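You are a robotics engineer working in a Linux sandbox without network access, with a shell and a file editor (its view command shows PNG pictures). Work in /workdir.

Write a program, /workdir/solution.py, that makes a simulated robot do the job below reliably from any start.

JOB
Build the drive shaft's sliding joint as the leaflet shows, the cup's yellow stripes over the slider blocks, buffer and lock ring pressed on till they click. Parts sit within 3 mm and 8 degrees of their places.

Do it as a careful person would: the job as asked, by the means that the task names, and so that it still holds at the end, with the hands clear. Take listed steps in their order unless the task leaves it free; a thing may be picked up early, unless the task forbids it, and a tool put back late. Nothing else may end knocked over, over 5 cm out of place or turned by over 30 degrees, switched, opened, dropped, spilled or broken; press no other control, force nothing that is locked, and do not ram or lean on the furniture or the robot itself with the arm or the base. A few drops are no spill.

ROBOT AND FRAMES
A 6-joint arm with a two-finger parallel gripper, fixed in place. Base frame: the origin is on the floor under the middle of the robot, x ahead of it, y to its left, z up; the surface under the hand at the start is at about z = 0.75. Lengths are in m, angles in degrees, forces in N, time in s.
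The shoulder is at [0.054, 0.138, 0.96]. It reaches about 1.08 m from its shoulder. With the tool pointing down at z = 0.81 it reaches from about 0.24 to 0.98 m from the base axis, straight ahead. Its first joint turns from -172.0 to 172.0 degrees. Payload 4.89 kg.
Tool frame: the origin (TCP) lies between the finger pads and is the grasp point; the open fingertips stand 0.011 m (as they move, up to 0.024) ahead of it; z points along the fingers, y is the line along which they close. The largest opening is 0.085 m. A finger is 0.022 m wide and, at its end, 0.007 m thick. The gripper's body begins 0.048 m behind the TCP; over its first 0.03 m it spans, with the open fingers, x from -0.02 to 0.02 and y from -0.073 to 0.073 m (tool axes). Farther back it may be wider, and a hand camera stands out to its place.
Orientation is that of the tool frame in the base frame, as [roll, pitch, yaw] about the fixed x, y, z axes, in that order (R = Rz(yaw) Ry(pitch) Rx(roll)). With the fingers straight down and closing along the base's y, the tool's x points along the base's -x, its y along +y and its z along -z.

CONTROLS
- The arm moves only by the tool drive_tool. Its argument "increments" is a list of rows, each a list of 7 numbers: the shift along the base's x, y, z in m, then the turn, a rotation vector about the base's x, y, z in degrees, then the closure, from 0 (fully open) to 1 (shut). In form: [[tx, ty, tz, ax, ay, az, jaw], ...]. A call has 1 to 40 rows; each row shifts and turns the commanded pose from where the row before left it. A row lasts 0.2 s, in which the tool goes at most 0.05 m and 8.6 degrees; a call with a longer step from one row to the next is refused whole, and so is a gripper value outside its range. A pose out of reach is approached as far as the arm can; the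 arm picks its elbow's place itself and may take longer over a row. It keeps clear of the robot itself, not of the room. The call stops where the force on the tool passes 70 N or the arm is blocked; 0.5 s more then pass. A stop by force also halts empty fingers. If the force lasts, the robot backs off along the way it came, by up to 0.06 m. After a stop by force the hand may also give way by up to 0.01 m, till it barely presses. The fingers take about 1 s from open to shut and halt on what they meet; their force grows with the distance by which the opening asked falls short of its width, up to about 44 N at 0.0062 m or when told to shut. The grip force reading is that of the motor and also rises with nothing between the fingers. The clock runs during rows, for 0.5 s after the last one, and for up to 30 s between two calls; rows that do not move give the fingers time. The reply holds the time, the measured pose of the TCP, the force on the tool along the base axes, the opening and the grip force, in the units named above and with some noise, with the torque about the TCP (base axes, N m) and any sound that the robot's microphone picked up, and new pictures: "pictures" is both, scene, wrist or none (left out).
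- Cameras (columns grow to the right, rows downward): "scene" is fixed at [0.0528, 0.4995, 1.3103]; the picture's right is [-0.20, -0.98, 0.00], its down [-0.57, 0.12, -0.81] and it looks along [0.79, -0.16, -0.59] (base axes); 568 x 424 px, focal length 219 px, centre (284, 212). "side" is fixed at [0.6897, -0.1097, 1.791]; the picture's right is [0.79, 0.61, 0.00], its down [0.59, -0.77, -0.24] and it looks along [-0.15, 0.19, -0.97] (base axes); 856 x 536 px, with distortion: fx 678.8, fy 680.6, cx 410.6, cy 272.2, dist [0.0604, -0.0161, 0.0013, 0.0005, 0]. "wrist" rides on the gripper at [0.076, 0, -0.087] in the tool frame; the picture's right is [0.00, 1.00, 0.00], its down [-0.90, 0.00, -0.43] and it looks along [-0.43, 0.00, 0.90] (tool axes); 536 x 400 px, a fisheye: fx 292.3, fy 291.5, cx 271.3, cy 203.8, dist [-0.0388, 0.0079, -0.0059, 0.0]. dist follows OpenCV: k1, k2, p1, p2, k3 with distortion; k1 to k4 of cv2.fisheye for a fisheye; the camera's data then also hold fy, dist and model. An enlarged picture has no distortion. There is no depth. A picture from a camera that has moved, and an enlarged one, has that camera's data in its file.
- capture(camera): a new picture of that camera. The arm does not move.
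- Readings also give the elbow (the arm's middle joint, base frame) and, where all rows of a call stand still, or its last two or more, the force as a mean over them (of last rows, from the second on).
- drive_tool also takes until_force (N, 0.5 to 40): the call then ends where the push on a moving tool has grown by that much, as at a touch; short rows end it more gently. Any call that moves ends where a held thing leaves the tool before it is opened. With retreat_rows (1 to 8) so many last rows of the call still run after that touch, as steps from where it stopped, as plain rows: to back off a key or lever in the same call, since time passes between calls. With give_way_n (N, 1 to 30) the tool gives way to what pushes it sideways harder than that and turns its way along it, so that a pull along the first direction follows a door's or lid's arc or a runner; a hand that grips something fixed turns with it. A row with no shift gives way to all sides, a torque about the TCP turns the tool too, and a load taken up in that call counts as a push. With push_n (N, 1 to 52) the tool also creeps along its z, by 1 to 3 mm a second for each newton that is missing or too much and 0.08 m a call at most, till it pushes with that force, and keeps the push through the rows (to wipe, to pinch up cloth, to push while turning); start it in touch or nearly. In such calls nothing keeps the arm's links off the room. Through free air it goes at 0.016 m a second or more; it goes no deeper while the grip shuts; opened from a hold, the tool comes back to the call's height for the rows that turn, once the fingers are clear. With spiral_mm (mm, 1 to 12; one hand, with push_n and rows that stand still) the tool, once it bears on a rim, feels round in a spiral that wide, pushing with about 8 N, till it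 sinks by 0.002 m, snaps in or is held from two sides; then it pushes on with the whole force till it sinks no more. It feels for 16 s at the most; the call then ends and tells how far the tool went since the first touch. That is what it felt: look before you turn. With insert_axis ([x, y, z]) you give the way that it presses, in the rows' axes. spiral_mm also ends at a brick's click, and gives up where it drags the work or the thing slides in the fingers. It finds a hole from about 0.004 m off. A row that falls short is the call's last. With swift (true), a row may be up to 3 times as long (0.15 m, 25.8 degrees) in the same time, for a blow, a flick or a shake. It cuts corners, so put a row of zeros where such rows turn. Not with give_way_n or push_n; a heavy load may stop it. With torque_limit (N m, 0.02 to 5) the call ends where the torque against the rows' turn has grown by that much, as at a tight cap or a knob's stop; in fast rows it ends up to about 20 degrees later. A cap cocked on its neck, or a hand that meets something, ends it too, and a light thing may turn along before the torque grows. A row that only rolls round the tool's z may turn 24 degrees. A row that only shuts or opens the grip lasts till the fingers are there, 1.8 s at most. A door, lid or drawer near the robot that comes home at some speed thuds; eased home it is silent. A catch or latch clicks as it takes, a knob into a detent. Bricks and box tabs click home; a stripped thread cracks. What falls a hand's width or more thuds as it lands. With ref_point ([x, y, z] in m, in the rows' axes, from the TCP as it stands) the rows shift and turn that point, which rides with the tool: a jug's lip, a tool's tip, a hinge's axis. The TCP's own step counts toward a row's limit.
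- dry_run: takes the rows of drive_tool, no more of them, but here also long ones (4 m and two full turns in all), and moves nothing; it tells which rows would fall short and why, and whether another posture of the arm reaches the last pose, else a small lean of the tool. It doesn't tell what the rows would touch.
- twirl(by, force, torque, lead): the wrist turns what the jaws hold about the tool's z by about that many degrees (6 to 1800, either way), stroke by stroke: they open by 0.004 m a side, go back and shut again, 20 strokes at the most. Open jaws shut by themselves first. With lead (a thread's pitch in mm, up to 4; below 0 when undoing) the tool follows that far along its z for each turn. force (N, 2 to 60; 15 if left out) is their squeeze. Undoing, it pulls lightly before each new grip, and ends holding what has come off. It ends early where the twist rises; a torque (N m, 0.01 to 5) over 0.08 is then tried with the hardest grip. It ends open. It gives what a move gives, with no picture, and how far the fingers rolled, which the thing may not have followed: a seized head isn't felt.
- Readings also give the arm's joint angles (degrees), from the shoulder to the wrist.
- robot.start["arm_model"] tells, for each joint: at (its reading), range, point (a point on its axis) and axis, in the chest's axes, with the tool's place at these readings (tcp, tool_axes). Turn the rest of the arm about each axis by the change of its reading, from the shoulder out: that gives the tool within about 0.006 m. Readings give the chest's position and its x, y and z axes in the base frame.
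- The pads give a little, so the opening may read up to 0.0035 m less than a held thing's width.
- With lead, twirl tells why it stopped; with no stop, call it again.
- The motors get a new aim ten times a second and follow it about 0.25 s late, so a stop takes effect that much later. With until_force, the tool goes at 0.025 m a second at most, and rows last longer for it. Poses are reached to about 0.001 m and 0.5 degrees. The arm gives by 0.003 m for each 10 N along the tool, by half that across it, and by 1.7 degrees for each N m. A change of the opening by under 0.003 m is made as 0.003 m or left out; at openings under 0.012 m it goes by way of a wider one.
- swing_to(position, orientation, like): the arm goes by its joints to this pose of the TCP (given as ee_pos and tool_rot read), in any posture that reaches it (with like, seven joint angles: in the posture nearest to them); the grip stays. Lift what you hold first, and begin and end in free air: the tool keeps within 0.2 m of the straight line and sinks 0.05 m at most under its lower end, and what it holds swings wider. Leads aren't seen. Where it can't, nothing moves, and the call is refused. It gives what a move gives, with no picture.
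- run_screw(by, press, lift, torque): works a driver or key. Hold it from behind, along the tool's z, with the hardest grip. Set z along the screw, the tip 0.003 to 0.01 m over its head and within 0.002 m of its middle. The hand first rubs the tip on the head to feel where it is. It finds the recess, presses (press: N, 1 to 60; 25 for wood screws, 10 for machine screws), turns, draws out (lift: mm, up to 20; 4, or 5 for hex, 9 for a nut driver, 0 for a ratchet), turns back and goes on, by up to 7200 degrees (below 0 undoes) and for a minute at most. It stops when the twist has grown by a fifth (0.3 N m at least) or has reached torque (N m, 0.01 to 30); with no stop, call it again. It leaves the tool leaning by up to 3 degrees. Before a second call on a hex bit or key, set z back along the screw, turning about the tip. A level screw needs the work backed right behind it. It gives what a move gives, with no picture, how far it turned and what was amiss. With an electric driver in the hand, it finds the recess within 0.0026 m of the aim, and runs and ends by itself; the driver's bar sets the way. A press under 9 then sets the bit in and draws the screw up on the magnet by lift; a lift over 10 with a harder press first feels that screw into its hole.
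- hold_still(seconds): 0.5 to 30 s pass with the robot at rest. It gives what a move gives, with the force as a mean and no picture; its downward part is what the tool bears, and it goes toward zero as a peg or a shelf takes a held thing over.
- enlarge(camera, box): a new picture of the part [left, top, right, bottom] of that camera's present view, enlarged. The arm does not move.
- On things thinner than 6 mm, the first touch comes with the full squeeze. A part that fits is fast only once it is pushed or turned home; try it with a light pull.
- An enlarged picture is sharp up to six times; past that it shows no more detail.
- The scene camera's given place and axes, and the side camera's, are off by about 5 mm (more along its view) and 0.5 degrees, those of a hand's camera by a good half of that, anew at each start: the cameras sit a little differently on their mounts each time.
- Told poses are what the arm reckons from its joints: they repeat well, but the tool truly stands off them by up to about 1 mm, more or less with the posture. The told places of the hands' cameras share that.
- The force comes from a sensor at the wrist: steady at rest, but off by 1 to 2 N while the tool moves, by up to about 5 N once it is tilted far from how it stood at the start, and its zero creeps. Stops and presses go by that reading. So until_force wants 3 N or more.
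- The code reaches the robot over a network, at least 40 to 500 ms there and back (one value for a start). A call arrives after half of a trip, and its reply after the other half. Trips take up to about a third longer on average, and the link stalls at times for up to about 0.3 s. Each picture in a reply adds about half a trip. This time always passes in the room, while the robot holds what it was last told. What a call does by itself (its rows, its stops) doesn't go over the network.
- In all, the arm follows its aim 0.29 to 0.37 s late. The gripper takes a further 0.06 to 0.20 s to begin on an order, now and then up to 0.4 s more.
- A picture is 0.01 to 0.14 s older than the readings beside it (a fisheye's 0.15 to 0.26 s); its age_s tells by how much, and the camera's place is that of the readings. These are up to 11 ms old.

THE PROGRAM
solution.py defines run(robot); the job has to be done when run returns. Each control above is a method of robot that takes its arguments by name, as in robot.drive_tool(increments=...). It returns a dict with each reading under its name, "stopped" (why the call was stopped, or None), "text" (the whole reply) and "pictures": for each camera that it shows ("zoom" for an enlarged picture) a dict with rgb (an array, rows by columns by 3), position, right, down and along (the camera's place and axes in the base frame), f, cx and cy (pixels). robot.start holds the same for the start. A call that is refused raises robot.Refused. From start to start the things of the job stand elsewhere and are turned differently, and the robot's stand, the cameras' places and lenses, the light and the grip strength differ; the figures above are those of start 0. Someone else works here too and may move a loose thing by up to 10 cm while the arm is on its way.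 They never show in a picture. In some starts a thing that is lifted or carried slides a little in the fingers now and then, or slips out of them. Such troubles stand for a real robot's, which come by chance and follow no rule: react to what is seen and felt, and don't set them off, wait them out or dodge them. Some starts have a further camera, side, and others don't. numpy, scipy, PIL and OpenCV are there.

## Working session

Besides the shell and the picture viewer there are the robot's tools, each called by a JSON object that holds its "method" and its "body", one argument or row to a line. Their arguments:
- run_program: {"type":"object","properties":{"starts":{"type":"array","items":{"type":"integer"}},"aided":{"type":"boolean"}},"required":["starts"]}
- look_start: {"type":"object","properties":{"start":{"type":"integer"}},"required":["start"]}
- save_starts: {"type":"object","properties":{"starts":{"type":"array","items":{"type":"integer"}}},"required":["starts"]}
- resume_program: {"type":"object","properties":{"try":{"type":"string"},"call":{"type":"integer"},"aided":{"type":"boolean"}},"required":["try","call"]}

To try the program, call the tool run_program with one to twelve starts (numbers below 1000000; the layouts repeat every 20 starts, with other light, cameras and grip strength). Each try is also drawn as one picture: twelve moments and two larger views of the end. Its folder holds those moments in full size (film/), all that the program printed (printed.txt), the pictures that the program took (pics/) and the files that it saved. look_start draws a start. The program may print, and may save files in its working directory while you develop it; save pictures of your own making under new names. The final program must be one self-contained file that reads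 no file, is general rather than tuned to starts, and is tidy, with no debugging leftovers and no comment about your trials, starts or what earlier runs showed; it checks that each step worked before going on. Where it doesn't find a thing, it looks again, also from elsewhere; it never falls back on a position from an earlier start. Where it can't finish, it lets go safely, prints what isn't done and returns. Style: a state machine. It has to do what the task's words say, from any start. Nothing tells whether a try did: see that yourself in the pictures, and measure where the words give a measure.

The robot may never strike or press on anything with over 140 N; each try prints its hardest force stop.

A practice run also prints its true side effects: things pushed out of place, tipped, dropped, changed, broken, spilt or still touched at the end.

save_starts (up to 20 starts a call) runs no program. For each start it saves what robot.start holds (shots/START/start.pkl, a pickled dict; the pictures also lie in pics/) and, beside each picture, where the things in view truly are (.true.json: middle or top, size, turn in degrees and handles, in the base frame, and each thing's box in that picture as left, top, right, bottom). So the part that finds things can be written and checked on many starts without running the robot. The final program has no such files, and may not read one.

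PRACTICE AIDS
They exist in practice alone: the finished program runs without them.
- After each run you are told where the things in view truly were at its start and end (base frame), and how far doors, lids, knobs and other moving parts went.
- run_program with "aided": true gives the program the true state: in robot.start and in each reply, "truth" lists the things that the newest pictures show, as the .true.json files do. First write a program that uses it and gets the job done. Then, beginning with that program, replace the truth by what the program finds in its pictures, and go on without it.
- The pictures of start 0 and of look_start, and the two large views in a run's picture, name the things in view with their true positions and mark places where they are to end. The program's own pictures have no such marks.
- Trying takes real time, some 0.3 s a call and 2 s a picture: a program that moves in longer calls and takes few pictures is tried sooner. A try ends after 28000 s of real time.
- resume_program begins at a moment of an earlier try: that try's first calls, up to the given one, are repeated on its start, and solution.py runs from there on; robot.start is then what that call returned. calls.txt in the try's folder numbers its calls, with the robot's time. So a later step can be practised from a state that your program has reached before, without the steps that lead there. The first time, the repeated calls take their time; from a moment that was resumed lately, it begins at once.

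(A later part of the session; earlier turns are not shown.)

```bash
TABLE_GUESS = 0.75
ON_BENCH = (3 * MM, 3 * MM, 0.4 * MM, 0.002, 0.002, 0.12)
FINGER_ROOM = 10 * MM
STIFFNESS = 2.4 / MM
PIN_HALF = 20 * MM
BLOCK_LIP = np.array([0, 5.2, 4]) * MM
TRIES = 6


class Seat:
    """Where a round part's foot goes, in millimetres above the bench.

    entry: where it is still clear of everything; caught: from where on it is guided; home: its
    place. press: the opening with which the fingertips push it home, if it has to be pushed.
    """

    def __init__(self, entry, caught, home, push=8, press=None, clicks=False):
        self.entry, self.caught, self.home = np.array([entry, caught, home]) * MM
        self.push, self.press, self.clicks = push, press and press * MM, clicks


class Job:
    """The state machine: each state is a method that returns the next one."""

    def __init__(self, robot):
        self.arm = Arm(robot)
        self.eye = Eye(self.arm)
        block_mark = Mark("brass", 10, 14)
        boot = Part("boot", BOOT, Mark("black", 30, 50, gap=10), 60, 34, squeeze=6)
        pin = Lying("cross pin", PIN, Mark("steel", 17, 7, length=38), 10, 0.6, stand=10, ahead=24)
        left = Lying("left slider block", BLOCK, block_mark, 17, 2, ahead=5)
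        right = Lying("right slider block", BLOCK, block_mark, 17, 2, ahead=5)
        buffer = Part("buffer", BUFFER, Mark("orange", 9, 19), 20, 2)
        cup = Cup("cup", CUP, Mark("steel", 56, 46, gap=8), 52, 30, pitches=(0, 18))
        band = Part("band", BAND, Mark("thin", 6, 63, hole=56), 61, 1.5, squeeze=4, pitches=(-35,))
        bearing = Part("bearing", BEARING, Mark("blue", 12, 38, hole=26), 42, 2)
        ring = Part("lock ring", RING, Mark("brass", 12, 32, gap=12), 28, 0.6, stand=12)
        self.parts = [boot, pin, left, right, buffer, cup, band, bearing, ring]
        self.seats = {boot: Seat(140, 59, 55.5, push=5),
                      buffer: Seat(140, 136, 132.8, press=2, clicks=True),
                      cup: Seat(145, 99.5, 97),
                      band: Seat(177, 99, 96, push=4),
                      bearing: Seat(177, 164.5, 154.7, push=12, press=22),
                      ring: Seat(177, 171.5, 167.2, push=10, press=18.5, clicks=True)}
        self.sides = {left: 1, right: -1}
        self.todo = list(self.parts)
        self.fixture = self.bench = self.axis = None
        self.overviews = []
        self.held = None
        self.clicked = False
        self.pin_offset = 0.0
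        self.setbacks = 0
        self.problem = None

    @property
    def part(self):
        return self.todo[0]

    def run(self):
        state = self.find_fixture
        while state:
            try:
                state = state()
            except (Setback, self.arm.robot.Refused) as trouble:
                self.setbacks += 1
                self.problem = trouble
                state = self.recover if self.setbacks <= TRIES else self.give_up
            except Impasse as trouble:
                self.problem = trouble
                state = self.give_up

    # ---- states

    def find_fixture(self):
        """Spots the red plate in the fixed camera's picture, else from the hand, and looks closer."""
        arm = self.arm
        scene = Overview(View(arm.robot.capture(camera="scene")["pictures"]["scene"]))
        hints = [place for _, place, _ in scene.spot(PLATE_MARK, TABLE_GUESS, [0.5, 0], 0.7, 3)]
        hints += [arm.pivot * [1, 1, 0] + 0.58 * level(angle * DEG) + EZ * TABLE_GUESS for angle in (0, -40, 40)]
        arm.grip(FULL_OPENING)
        for hint in hints:
            arm.move(arm.within_reach(viewpoint(hint, arm.outward(hint), 0, 0.42, 12 * DEG)))
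            for _, place, angle in Overview(self.eye.whole()).spot(PLATE_MARK, TABLE_GUESS, hint, 0.3, 2):
                yaw = arm.outward(place) + wrap(angle + math.pi / 2 - arm.outward(place), math.pi)
                guesses = [Pose([*place[:2], TABLE_GUESS], turn(EZ * (yaw + k * DEG))) for k in (0, -6, 6)]
                pose, share = fit_pose([self.eye.zoom(place, 0.24)], PLATE, guesses,
                                       (0.01, 0.01, 0.005, 0.001, 0.001, 0.1), search=15 * MM)
                if share > 0.55:
                    self.fixture = Pose(pose.p, turn(EZ * heading(pose.R[:, 0])))
                    return self.calibrate
        raise Setback("the fixture was not found")

    def calibrate(self):
        """Fits the fixture's place and the camera's mount to views from all round and one touch."""
        arm, eye, rough = self.arm, self.eye, self.fixture
        views = []
        for yaw, pitch, distance, above in [(0, 0, 0.2, 20), (0, 25, 0.2, 0), (-90, 25, 0.2, 0), (-90, 0, 0.16, 0),
                                            (0, 0, 0.16, 0), (90, 0, 0.16, 0), (90, 25, 0.2, 0)]:
            arm.move(viewpoint(rough.out(SHAFT.middle), self.yaw(yaw), pitch * DEG, distance, above * DEG))
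            views += [(eye.zoom(rough.out(EZ * 0.03), 0.2), PLATE), (eye.zoom(rough.out(SHAFT.middle), 0.06), SHAFT)]
        values = np.array([*rough.p, self.yaw(), *eye.mount])
        spread = np.array([0.01, 0.01, 1e-5, 0.05, 0.004, 0.004, 0.004, 0.006, 0.006, 0.006])

        def refine(shapes, reaches):
            def scene(x):
                trial = values + x * spread
                pose = Pose(trial[:3], turn(EZ * trial[3]))
                for view, _ in views:
                    view.remount(trial[4:])
                return [(view, shape, pose, [(SHAFT, pose)]) for view, shape in views if shape in shapes]
            x, shares = adjust(scene, len(spread), reaches)
            values[:] += x * spread
            return np.mean(shares)

        refine([PLATE], (22, 14, 8, 5, 3))
        arm.move(Pose([*values[:2], values[2] + SPIGOT_TOP + 40 * MM], hand_axes(self.yaw())))
        arm.grip(2 * MM)
        values[2] = self.touch_down(35 * MM) - tip_reach(arm.opening) - SPIGOT_TOP
        arm.shift(EZ * 30 * MM)
        arm.grip(FULL_OPENING)
        refine([PLATE], (14, 8, 5, 3))
        if refine([PLATE, SHAFT], (7, 5, 3, 2, 2)) < 0.5:
            raise Setback("the fixture could not be measured")
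        eye.mount = values[4:]
        self.fixture = Pose(values[:3], turn(EZ * values[3]))
        self.axis = self.fixture.p
        self.bench = Bench(self.fixture, self.parts)
        self.setbacks = 0
        return self.take_stock

    def take_stock(self):
        """Surveys the bench and finds the parts, so that the hand can keep clear of them."""
        self.survey()
        for part in self.todo:
            self.search(part, self.overviews)
        return self.locate

    def locate(self):
        """Makes sure that the next part's place is known."""
        for shift in (0.0, 0.12):
            if self.part.pose is None:
                self.survey(shift)
                self.search(self.part, self.overviews)
        if self.part.pose is None:
            raise Impasse(f"the {self.part.name} was not found")
        return self.pick

    def pick(self):
        """Looks at the part once more from just above, grips it and lifts it."""
        arm, part = self.arm, self.part
        self.open_to(part.width + FINGER_ROOM)
        self.travel(arm.within_reach(self.best_grasp().shifted(EZ * 60 * MM)))
        before = part.pose
        if not self.examine(part, [before] + part.rests(before.p, self.bench.table), 10 * MM):
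            self.look_around(before.p)
            return self.locate
        grasp = self.best_grasp()
        if np.linalg.norm(turn_vector(grasp.R @ arm.pose.R.T)) > 15 * DEG:
            self.travel(arm.within_reach(grasp.shifted(EZ * 60 * MM)))
        arm.place(grasp.shifted(EZ * (part.shape.span / 2 + 5 * MM)))
        if arm.feel(EZ * (grasp.p[2] - arm.pose.p[2]), 6, step=4 * MM):
            if arm.pose.p[2] > grasp.p[2] + 2 * MM:
                raise Setback(f"something is in the way at the {part.name}")
        arm.grip(part.width - part.squeeze)
        if abs(arm.opening - part.width + 2 * MM) > 4.5 * MM:
            raise Setback(f"the fingers missed the {part.name}")
        self.held = part.in_fingers(arm.pose)
        self.origin, part.pose = part.pose, None
        arm.move(arm.within_reach(arm.aim.shifted(EZ * 40 * MM)), step=15 * MM)
        self.measure_held()
        if part in self.sides:
            return self.hang_block
        return self.seat_part if part in self.seats else self.insert_pin

    def seat_part(self):
        """Lowers a round part over the shaft; where it meets a rim, tries a little to the side."""
        arm, part, seat = self.arm, self.part, self.seats[self.part]
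        self.travel(self.upright_over(seat.entry + 12 * MM))
        clicks = arm.clicks
        for nudge in np.array([[0, 0, 0], [0, 0, 0], [1, 0, 0], [-1, 0, 0], [0, 1, 0], [0, -1, 0]]) * 1.3 * MM:
            self.measure_held()
            arm.place(self.upright_over(seat.entry + 4 * MM).shifted(nudge), self.held.p)
            if self.lower(self.held.p, seat.home - 2 * MM, seat.push) < seat.caught:
                self.clicked = arm.clicks > clicks
                self.let_go(part.shape.top + 10 * MM + max(0, self.bench.shaft_top - seat.home - part.shape.top))
                return self.press_home if seat.press and not self.clicked else self.check
            arm.move(self.upright_over(seat.entry + 12 * MM), step=10 * MM)
        raise Setback(f"the {part.name} would not go on")

    def press_home(self):
        """Pushes the part down with the fingertips till it clicks or is at its stop."""
        arm, part, seat = self.arm, self.part, self.seats[self.part]
        start = max(self.bench.shaft_top, seat.caught + part.shape.top) + 4 * MM
        above = Pose(self.axis + EZ * (start + tip_reach(seat.press)), hand_axes(arm.outward(self.axis)))
        self.travel(above.shifted(EZ * 10 * MM))
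        arm.grip(seat.press)
        arm.place(above)
        clicks, tips = arm.clicks, EZ * tip_reach(seat.press)
        floor = seat.home + part.shape.top - 2.5 * MM
        height = self.lower(tips, floor, 30) - part.shape.top
        if arm.clicks == clicks and (seat.clicks or height > seat.home + 0.7 * MM):
            height = self.lower(tips, floor, 58, self.unloaded) - part.shape.top
        self.clicked = arm.clicks > clicks or height < seat.home + 0.3 * MM
        self.unload()
        arm.shift(EZ * 25 * MM)
        if seat.clicks and not self.clicked:
            raise Setback(f"the {part.name} did not click")
        return self.check

    def insert_pin(self):
        """Pushes the pin in from the left, till a little more of it stands out there."""
        arm = self.arm

        def tool(offset, aside=0.0, up=0.0):
            place = self.fixture.out([aside, offset, HOLE_HEIGHT + up])
            return Pose(place, lying(self.yaw(-90))) @ self.held.inverse()

        clear, goal = SHAFT_RADIUS + PIN_HALF + 3 * MM, 2 * MM
        self.travel(tool(clear + 3 * MM))
        for aside, up in np.array([(0, 0), (0, 1), (0, -1), (1, 0), (-1, 0), (0, 2), (0, -2)]) * 1.2 * MM:
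            self.measure_held()
            arm.place(tool(clear, aside, up), self.held.out(EZ * PIN_HALF))
            self.advance(-self.fixture.R[:, 1], clear - goal, 9)
            if self.fixture.into(self.carried().p)[1] < goal + 1.5 * MM:
                self.let_go(35 * MM)
                return self.check
            arm.move(tool(clear + 3 * MM), step=5 * MM)
        raise Setback("the cross pin would not go in")

    def hang_block(self):
        """Hooks the tilted block over the pin's end, rights it and slides it on.

        The pin is loose in the shaft. Pressed sideways it binds there, so it stays where it is.
        """
        arm, side = self.arm, self.sides[self.part]
        out, across = side * self.fixture.R[:, 1], self.fixture.R[:, 0]
        upright, lean = lying(heading(-out)), np.cross(out, EZ) * 22 * DEG
        end = PIN_HALF + side * self.pin_offset

        def tool(distance, up, tilt):
            lip = self.fixture.out(EZ * (HOLE_HEIGHT + 4.5 * MM + up)) + out * distance
            return Pose(lip, turn(tilt) @ upright) @ Pose(-BLOCK_LIP) @ self.held.inverse()

        self.travel(Pose(self.fixture.out(EZ * (SPIGOT_TOP + 15 * MM)), upright) @ self.held.inverse())
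        self.measure_held()
        self.touch_down(16 * MM)
        gap = self.fixture.into(self.carried().p)[2] - self.part.width / 2 - SPIGOT_TOP
        self.held = self.held.shifted(-arm.pose.R.T @ EZ * gap)
        arm.shift(EZ * 6 * MM)
        self.measure_held(height_known=True)
        lip = self.held.out(BLOCK_LIP)
        arm.move(tool(end + 8 * MM, 30 * MM, 0 * lean), tool(end + 6 * MM, 2 * MM, lean), step=15 * MM)
        arm.place(tool(end + 2 * MM, 1.5 * MM, lean), lip)
        unloaded = arm.force
        arm.shift(-out * 6 * MM, step=2 * MM)
        arm.shift(-EZ * 4 * MM, step=1 * MM)
        hooked = arm.aim
        arm.drive([hooked.turned(-lean * k / 6, hooked.out(lip)) for k in range(1, 7)], settle=3)
        load = (arm.force - unloaded)[2]
        arm.shift(across * 2.5 * MM + EZ * MM, step=2 * MM)
        for _ in range(4):
            if (arm.force - unloaded)[2] > 1.0:
                arm.shift(EZ * MM)
        if load < 2 or np.dot(arm.force - unloaded, across) > -1.5:
            self.back_off(out * 12 * MM)
            raise Setback(f"the {self.part.name} missed the pin")
        arm.shift(-out * (np.dot(arm.pose.out(lip) - self.fixture.p, out) - SHAFT_RADIUS + MM), step=1 * MM)
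        self.unloaded = unloaded
        self.let_go(30 * MM)
        return self.close_up

    def close_up(self):
        """Closes the fingers along the pin, which pushes it and the blocks up to their places."""
        slack = 2 * MM if self.sides[self.part] > 0 else 0.0
        opening = 2 * PIN_HALF + MM + slack
        place = self.fixture.out([0, -slack / 2, HOLE_HEIGHT - 8 * MM + tip_reach(opening)])
        around = Pose(place, hand_axes(self.yaw()))
        self.arm.grip(opening + 18 * MM)
        self.arm.move(around.shifted(EZ * 35 * MM))
        self.arm.place(around)
        self.arm.grip(opening)
        self.arm.grip(opening + 10 * MM)
        self.arm.shift(EZ * 35 * MM)
        return self.check

    def check(self):
        """Looks whether the part sits in its place."""
        part = self.part
        if not self.sits(part):
            raise Setback(f"the {part.name} is not in its place")
        self.todo.pop(0)
        self.setbacks = 0
        return self.locate if self.todo else self.finish

    def recover(self):
        """Gets clear, puts back what is held, and takes the step up again."""
        if self.bench is None:
            self.back_off(EZ * 60 * MM)
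            return self.find_fixture
        if self.held is not None and self.still_held():
            self.put_back()
        self.held = None
        self.back_off(EZ * 40 * MM)
        if self.sits(self.part):
            return self.check
        return self.locate

    def give_up(self):
        try:
            if self.held is not None and self.still_held():
                self.put_back()
            self.back_off(EZ * 80 * MM)
        except (Setback, self.arm.robot.Refused):
            pass
        print(f"Stopped: {self.problem}. Not fitted: {', '.join(part.name for part in self.todo)}.")

    def finish(self):
        self.back_off(EZ * 60 * MM)
        print("The sliding joint is assembled.")

    # ---- looking

    def yaw(self, degrees=0):
        """A heading, given in the fixture's frame."""
        return heading(self.fixture.R[:, 0]) + degrees * DEG

    def overlook(self, place, pitch=0.0):
        """An overview with the camera high above this place."""
        axes = hand_axes(self.yaw(), pitch)
        camera = np.array([*place[:2], self.bench.table + 0.42])
        self.open_to(FULL_OPENING)
        self.travel(self.arm.within_reach(Pose(camera - axes @ CAMERA_AT, axes)))
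        return Overview(self.eye.whole())

    def survey(self, shift=0.0):
        rows = [(-0.24, 0, 1), (-0.06, 0, -1), (0.12, -20, 1)]
        self.overviews = [self.overlook(self.fixture.out([x - shift / 2, way * (y + shift), 0]), pitch * DEG)
                          for x, pitch, way in rows for y in (-0.32, 0, 0.32)]
        self.bench.carve(self.overviews)
        for part in self.todo:
            if part.pose is not None:
                self.bench.account_for(part)

    def look_around(self, place):
        """Looks for the next part near a place where it was."""
        self.part.pose = None
        overview = self.overlook(place - 0.1 * self.fixture.R[:, 0])
        self.search(self.part, [overview])

    def search(self, part, overviews):
        """Looks closely at the likeliest places of a part till one of them proves right."""
        table = self.bench.table
        hints = [hint for overview in overviews
                 for hint in overview.spot(part.mark, table, overview.view.camera.p + 0.1 * self.fixture.R[:, 0], 0.3)]
        ruled_out = [other.pose.out(other.shape.middle) for other in self.todo if other.pose is not None]
        looks = 0
        for _, place, _ in sorted(hints, key=lambda hint: -hint[0]):
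            if looks == 5:
                break
            if (any(np.linalg.norm((place - other)[:2]) < 14 * MM for other in ruled_out)
                    or np.linalg.norm((place - self.fixture.p)[:2]) < 35 * MM):
                continue
            looks += 1
            ruled_out.append(place)
            self.travel(self.arm.within_reach(viewpoint(place, self.arm.outward(place), 0, 0.33, 4 * DEG)))
            if self.examine(part, part.rests(place, table), 16 * MM):
                return

    def examine(self, part, guesses, search):
        """Fits a part on the bench in an enlarged picture. Tells whether it is there."""
        view = self.eye.zoom(guesses[0].out(part.shape.middle), part.shape.span + 2 * search + 10 * MM)
        pose, share = fit_pose([view], part.shape, guesses, ON_BENCH, search=search,
                               screens=[(Fingers(self.arm.opening), view.tool)])
        if share < 0.5:
            return False
        part.seen(view, pose)
        self.bench.account_for(part)
        return True

    def carried(self):
        return self.arm.pose @ self.held

    def measure_held(self, height_known=False):
        """Measures how the part sits in the fingers."""
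        part, shape = self.part, self.part.gripped_shape(self.arm.opening)
        view = self.eye.zoom(self.carried().out(shape.middle), shape.span + 20 * MM)
        guess, screens = view.tool @ self.held, [(Fingers(self.arm.opening), view.tool)]
        pose, share = fit_pose([view], shape, [guess], (1.5 * MM, 0.2 * MM, 0.1 * MM, 0.002, 0.015, 0.002),
                               view.tool.R, 3 * MM, screens)
        if not height_known and (share < 0.5 or np.linalg.norm(pose.p - guess.p) > 1.3 * MM):
            guesses = [guess.turned(view.tool.R[:, 1] * k * DEG, view.tool.out(EZ * 15 * MM)) for k in (0, -6, 6, -12, 12)]
            pose, share = fit_pose([view], shape, guesses, (1.5 * MM, 0.2 * MM, 3 * MM, 0.002, 0.06, 0.002),
                                   view.tool.R, 10 * MM, screens)
        if share < 0.35:
            raise Setback(f"the {part.name} is not in the fingers")
        if isinstance(part, Cup):
            stripe = part.stripe(view, pose)
            if stripe is None:
                raise Setback("no stripe shows on the cup")
            pose = pose @ Pose(R=turn(EZ * stripe))
        self.held = view.tool.inverse() @ pose

    def still_held(self):
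        try:
            self.measure_held()
        except Setback:
            return False
        return True

    def home_of(self, part):
        """The pose that a part is to have."""
        if part in self.seats:
            return Pose(self.axis + EZ * self.seats[part].home, self.fixture.R)
        offset = self.sides[part] * (SHAFT_RADIUS + 4.3 * MM) if part in self.sides else self.pin_offset
        return self.fixture @ Pose([0, offset, HOLE_HEIGHT - 0.4 * MM], lying(math.pi / 2))

    def sits(self, part):
        """Looks at the assembly. Tells whether this part is in its place."""
        home = self.home_of(part)
        middle = home.out(part.shape.middle)
        self.open_to(FULL_OPENING)
        self.travel(viewpoint(self.fixture.out(EZ * max(0.12, middle[2] - self.bench.table)), self.yaw(), 20 * DEG, 0.2))
        view = self.eye.zoom(middle, max(part.shape.span + 25 * MM, 70 * MM))
        fitted = [(other.shape, self.home_of(other)) for other in self.parts if other not in self.todo]
        screens = [(SHAFT, self.fixture), (Fingers(self.arm.opening), view.tool), *fitted]
        if part in self.seats:
            spread = (0.5 * MM, 0.5 * MM, 2 * MM, 0.01, 0.01, 0.001)
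        else:
            spread = (0.3 * MM, 2 * MM, 0.3 * MM, 0.01, 0.05, 0.02)
        pose, share = fit_pose([view], part.shape, [home], spread, self.fixture.R, 5 * MM, screens)
        if share < 0.4:
            return False
        if part.shape is CUP:
            self.axis = np.array([*pose.out(EZ * CUP.top)[:2], self.bench.table])
        if part in self.seats:
            self.bench.shaft_top = max(self.bench.shaft_top, self.seats[part].home + part.shape.top)
        elif part.shape is PIN:
            self.pin_offset = self.fixture.into(pose.p)[1]
            return abs(self.pin_offset) < 4.5 * MM
        else:
            pin = fit_pose([view], PIN, [self.home_of(self.parts[1])], spread, self.fixture.R, 5 * MM,
                           [(SHAFT, self.fixture), (BLOCK, pose), *fitted[2:]])
            if self.sides[part] > 0 and pin[1] > 0.3:
                self.pin_offset = self.fixture.into(pin[0].p)[1]
        return np.linalg.norm(pose.p - home.p) < 2.2 * MM and angle_between(pose.R[:, 2], home.R[:, 2]) < 6 * DEG

    # ---- moving

    def open_to(self, opening):
        """Has the empty fingers take this opening during the next move."""
        self.arm.jaw = max(0.0, 1 - opening / FULL_OPENING)

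    def best_grasp(self):
        """The grasp that is within reach and keeps the hand farthest from other things."""
        arm, part, bench = self.arm, self.part, self.bench
        heights = bench.heights(without=part)
        near, far = bench.widen(heights, 3 * MM), bench.widen(heights, 12 * MM)
        points = hand_points(part.width + FINGER_ROOM)

        def cost(grasp):
            margin = min(arm.reach_margin(grasp), arm.reach_margin(grasp.shifted(EZ * 40 * MM)))
            return (1000 * (margin < 0) + 300 * bench.clash(near, grasp.out(points))
                    + 10 * bench.clash(far, grasp.out(points)) + 2 * angle_between(grasp.R[:, 2], -EZ)
                    + 0.3 * abs(wrap(hand_yaw(grasp.R) - arm.outward(grasp.p))))

        grasp = min(part.grasps(), key=cost)
        if cost(grasp) > 1000:
            raise Impasse(f"the {part.name} is out of reach")
        return grasp

    def travel(self, goal):
        """Goes up, across and down to the goal, no higher than the things on the way call for."""
        arm, bench = self.arm, self.bench
        heights = bench.widen(bench.heights(), 15 * MM)
        points = hand_points(max(arm.opening, FULL_OPENING * (1 - arm.jaw)))
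        if self.held is not None:
            points = np.concatenate([points, self.held.out(self.part.shape.edges(EZ)[::3, 0])])
        hang = max(-(points @ pose.R[2]).min() for pose in (arm.aim, goal))
        for lift in np.arange(0.10, 0.31, 0.025):
            corners = [arm.within_reach(pose.shifted(EZ * max(0, bench.table + lift + hang - pose.p[2])))
                       for pose in (arm.aim, goal)]
            way = [corners[0], *arm.line(*corners, 15 * MM)]
            if not bench.clash(heights, np.concatenate([pose.out(points) for pose in way])):
                break
        arm.move(*corners, goal)

    def upright_over(self, height):
        """The tool pose that holds the round part upright on the axis with its foot this high."""
        axes = hand_axes(self.yaw())
        axes = align(axes @ self.held.R[:, 2], EZ) @ axes
        if isinstance(self.part, Cup):
            axes = turn(EZ * wrap(self.yaw(90) - heading(axes @ self.held.R[:, 0]), math.pi)) @ axes
        return Pose(self.axis + EZ * height - axes @ self.held.p, axes)

    def touch_down(self, depth):
        """Feels down to a light touch. Gives the height of the TCP there."""
        if not self.arm.feel(-EZ * depth, 3, step=1 * MM):
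            raise Setback("nothing was felt where the shaft should be")
        self.arm.rest()
        return self.arm.pose.p[2]

    def advance(self, way, distance, limit, unloaded=None):
        """Goes along a way, yielding sideways, till that far, a click or a push of limit newtons."""
        arm = self.arm
        self.unloaded = arm.rest() if unloaded is None else unloaded
        start, clicks = arm.pose.p, arm.clicks
        for _ in range(40):
            left = distance - np.dot(arm.pose.p - start, way)
            load = arm.force - self.unloaded
            push = -np.dot(load, way)
            if left < 0.6 * MM or push > limit or arm.clicks > clicks:
                break
            if push < 1.5 and left > 3 * MM:
                arm.feel(way * left, min(limit, 5), step=2 * MM)
                arm.shift(way * MM * bool(arm.reply["stopped"]))
            else:
                aside = load + push * way
                step = np.clip(min((limit - push) / STIFFNESS + 0.5 * MM, left + push / STIFFNESS), MM, 3 * MM)
                arm.shift(way * step + 0.6 * aside / STIFFNESS * (np.linalg.norm(aside) > 2), step=2 * MM)

    def lower(self, point, floor, limit, unloaded=None):
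        """Lowers a point of the tool frame towards floor. Gives the height that it got to."""
        self.advance(-EZ, self.arm.pose.out(point)[2] - self.bench.table - floor, limit, unloaded)
        return self.arm.pose.out(point)[2] - self.bench.table

    def unload(self):
        """Takes back the push with which the tool bears on something."""
        load = self.arm.force - self.unloaded
        if np.linalg.norm(load) > 2.5:
            self.arm.shift(0.8 * load / STIFFNESS, step=4 * MM)

    def let_go(self, rise):
        if self.part.shape is not CUP:
            self.unload()
        self.arm.grip(self.part.width + 8 * MM)
        self.held = None
        self.arm.shift(EZ * rise, step=15 * MM)

    def back_off(self, by):
        self.arm.shift(self.arm.within_reach(self.arm.aim.shifted(by)).p - self.arm.aim.p, step=10 * MM)

    def put_back(self):
        """Sets the held part down where it was taken from."""
        arm, part = self.arm, self.part
        self.back_off(EZ * 10 * MM)
        goal = min(((self.origin @ Pose(R=turn(axis * angle))) @ self.held.inverse()
                    for axis, angle in [(EZ, 0), (EY, math.pi)]), key=lambda pose: (pose.R[2, 2] > -0.5, arm.reach_margin(pose) < 0))
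        self.travel(goal.shifted(EZ * 12 * MM))
        self.advance(-EZ, 16 * MM, 4)
        self.let_go(50 * MM)
        part.pose = self.origin


def run(robot):
    Job(robot).run()
E
cat > dev/dbg.py <<'E'

# ---- development tail
import pickle as _pk, time as _time, traceback as _tb
np.set_printoptions(precision=1,suppress=True,linewidth=220)
_L=open('log.txt','w'); _N=[0]; _J=[None]; _CALLS=[0]; _T=[None]
def log(*a):
    print('[%d]'%_CALLS[0],*a,file=_L,flush=True)
def overlay(view,items,name):
    im=view.rgb.copy()
    for shape,pose,screens in items:
        e=visible_edges(view,shape,pose,screens)
        for u in view.project(pose.out(e[:,0]))-0.5: cv2.circle(im,(int(u[0]*16),int(u[1]*16)),16,(255,0,255),-1,cv2.LINE_AA,4)
    _N[0]+=1; fn='o%03d_%s'%(_N[0],name)
    cv2.imwrite(fn+'.jpg',im[...,::-1],[1,85]); return fn
def shape_name(s):
    s=getattr(s,'shape',s)
    return next((k for k,v in globals().items() if v is s),'x').lower()
def near_truth(name,p):
    c=[t for t in (_T[0] or []) if name in t['name'].split()[-1]]
    if not c: return ''
    t=min(c,key=lambda t:np.linalg.norm(np.array(t['centre'])-p))
    return 'err %s yaw %d tilt %d'%(np.round((p-np.array(t['centre']))*1000,1).tolist(),t['yaw'],t['tilt'])
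_fit_pose=fit_pose
def fit_pose(views,shape,guesses,spread,axes=np.eye(3),search=0.0,screens=()):
    import sys
    pose,q=_fit_pose(views,shape,guesses,spread,axes,search,screens)
    who=sys._getframe(1).f_code.co_name; n=shape_name(shape)
    fn=overlay(views[0],[(shape,pose,screens)],n+'_'+who[:4])
    v=views[0]
    _pk.dump(dict(jpg=cv2.imencode('.jpg',v.rgb,[1,95])[1],view={k:((x.p,x.R) if isinstance(x,Pose) else x) for k,x in v.__dict__.items() if k not in('rgb','tone','steepness')},pose=(pose.p,pose.R),q=q,truth=_T[0],opening=_J[0].arm.opening),open(fn+'.pkl','wb'))
    log(' fit',fn,'q %.2f'%q,'p',pose.out(shape.middle)*1000,'moved',(pose.p-guesses[0].p)@axes*1000,'rot',turn_vector(pose.R@guesses[0].R.T)@axes/DEG,near_truth(n,pose.out(shape.middle)))
    return pose,q
class Counted:
    def __init__(s,r): s._r=r
    def __getattr__(s,k):
        f=getattr(s._r,k)
        if not callable(f) or k=='Refused': return f
        def g(*a,**kw):
            import sys
            _CALLS[0]+=1
            r=f(*a,**kw)
            if 'truth' in r: _T[0]=r['truth']
            if k in('drive_tool','hold_still'):
                fr=sys._getframe(1); names=[]
                while fr and fr.f_code.co_name not in('run','w') and len(names)<5: names.append(fr.f_code.co_name); fr=fr.f_back
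                extra=[l for l in r['text'].split('\n') if l.split(':')[0] not in('time_s','ee_pos','tool_rot','ft_force','torque','gripper_width','gripper_force','joint angles','elbow','chest position','chest axes','mean force',"joints allow a turn about the tool's z of")]
                j=_J[0]; p=np.array(r['ee_pos']); p=j.fixture.into(p) if j and j.fixture is not None else p
                log('  .','<'.join(n for n in names if n!='drive'),p*1000,r['tool_rot'],'F',np.array(r.get('mean force',r['ft_force'])),'w%.1f g%.0f'%(r['gripper_width']*1000,r['gripper_force']),('!! '+' | '.join(extra)[:110]) if extra else '')
            return r
        return g
def _wrap(name):
    f=getattr(Job,name)
    def w(self):
        log('STATE',name,self.todo[0].name if self.todo else '','t%d'%self.arm.reply['time_s'],'cpu%d'%_time.process_time())
        try: return f(self)
        except Exception as e:
            log('TROUBLE',type(e).__name__,e)
            if not isinstance(e,(Setback,Impasse)): log(_tb.format_exc())
            raise
        finally:
            if name=='calibrate': log('F',self.fixture.p*1000,'%.2f'%(self.yaw()/DEG),'mount',self.eye.mount*1000)
            if name=='take_stock' and self.bench is not None: cv2.imwrite('map.png',np.clip(np.sqrt(self.bench.heights()/.27)*255,0,255).astype(np.uint8))
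            if name in('check','close_up','hang_block') and _T[0] and self.fixture is not None:
                log('TRUTH',[(t['name'].split()[-1],np.round(self.fixture.into(t['centre'])*1000).astype(int).tolist(),t['yaw'],t['tilt']) for t in _T[0] if np.linalg.norm(self.fixture.into(t['centre'])[:2])<.04])
    setattr(Job,name,w)
for _n in STATES if 'STATES' in globals() else 'find_fixture calibrate take_stock locate pick seat_part press_home insert_pin hang_block close_up check recover give_up finish regrasp'.split():
    if hasattr(Job,_n): _wrap(_n)
def run(robot):
    j=_J[0]=Job(Counted(robot)); j.run()
E
cat > build.sh <<'E'
#!/bin/bash
cd /workdir
if [ "$1" = final ]; then cat src/*.py > solution.py; else cat src/*.py dev/dbg.py $1 > solution.py; fi
python3 -m py_compile solution.py && python3 -m pyflakes solution.py 2>/dev/null | grep -v redefin
true
E
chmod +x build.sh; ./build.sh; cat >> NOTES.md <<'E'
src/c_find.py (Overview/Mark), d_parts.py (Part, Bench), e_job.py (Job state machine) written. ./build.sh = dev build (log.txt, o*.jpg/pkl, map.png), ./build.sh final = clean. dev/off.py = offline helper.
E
cat > /tmp/t.py <<'E'
exec(open('/workdir/dev/off.py').read())
class R: pass
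for s in (0,2,5):
    r=R(); r.start=start(s); a=Arm(r); print(a.pivot,a.side_offset,a.hand_length,a.wrist_length,a.stretch,a.reach_margin(a.pose))
    print([ (x,round(a.reach_margin(Pose([x,0,.81],hand_axes(0))),3)) for x in (.2,.24,.3,.9,.96,.98,1.0)])
E
python3 /tmp/t.py
```

```text
[0.06 0.   0.96] 0.13401862 0.242 0.09998824930960643 0.816997296762419 0.279763437186085
[(0.2, -0.071), (0.24, -0.086), (0.3, -0.045), (0.9, np.float64(0.072)), (0.96, np.float64(0.012)), (0.98, np.float64(-0.009)), (1.0, np.float64(-0.029))]
[0.06 0.   0.96] 0.13399333 0.2419 0.10009795202700202 0.817074213531292 0.25241080491557155
[(0.2, -0.07), (0.24, -0.086), (0.3, -0.045), (0.9, np.float64(0.072)), (0.96, np.float64(0.012)), (0.98, np.float64(-0.008)), (1.0, np.float64(-0.028))]
[0.06 0.   0.96] 0.13401287 0.24209999999999998 0.10002399712069099 0.8169524971689925 0.261164011931736
[(0.2, -0.07), (0.24, -0.086), (0.3, -0.045), (0.9, np.float64(0.072)), (0.96, np.float64(0.012)), (0.98, np.float64(-0.008)), (1.0, np.float64(-0.029))]
```

```bash
cd /workdir && ls && cat build.sh && wc -l src/*.py dev/dbg.py
```

```text
__pycache__
build.sh
dev
pics
runs
shots
solution.py
src
start0
#!/bin/bash
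cd /workdir
if [ "$1" = final ]; then cat src/*.py > solution.py; else cat src/*.py dev/dbg.py $1 > solution.py; fi
python3 -m py_compile solution.py && python3 -m pyflakes solution.py 2>/dev/null | grep -v redefin
true
  240 src/a_core.py
  354 src/b_vision.py
  105 src/c_find.py
  178 src/d_parts.py
  559 src/e_job.py
   69 dev/dbg.py
 1505 total
```

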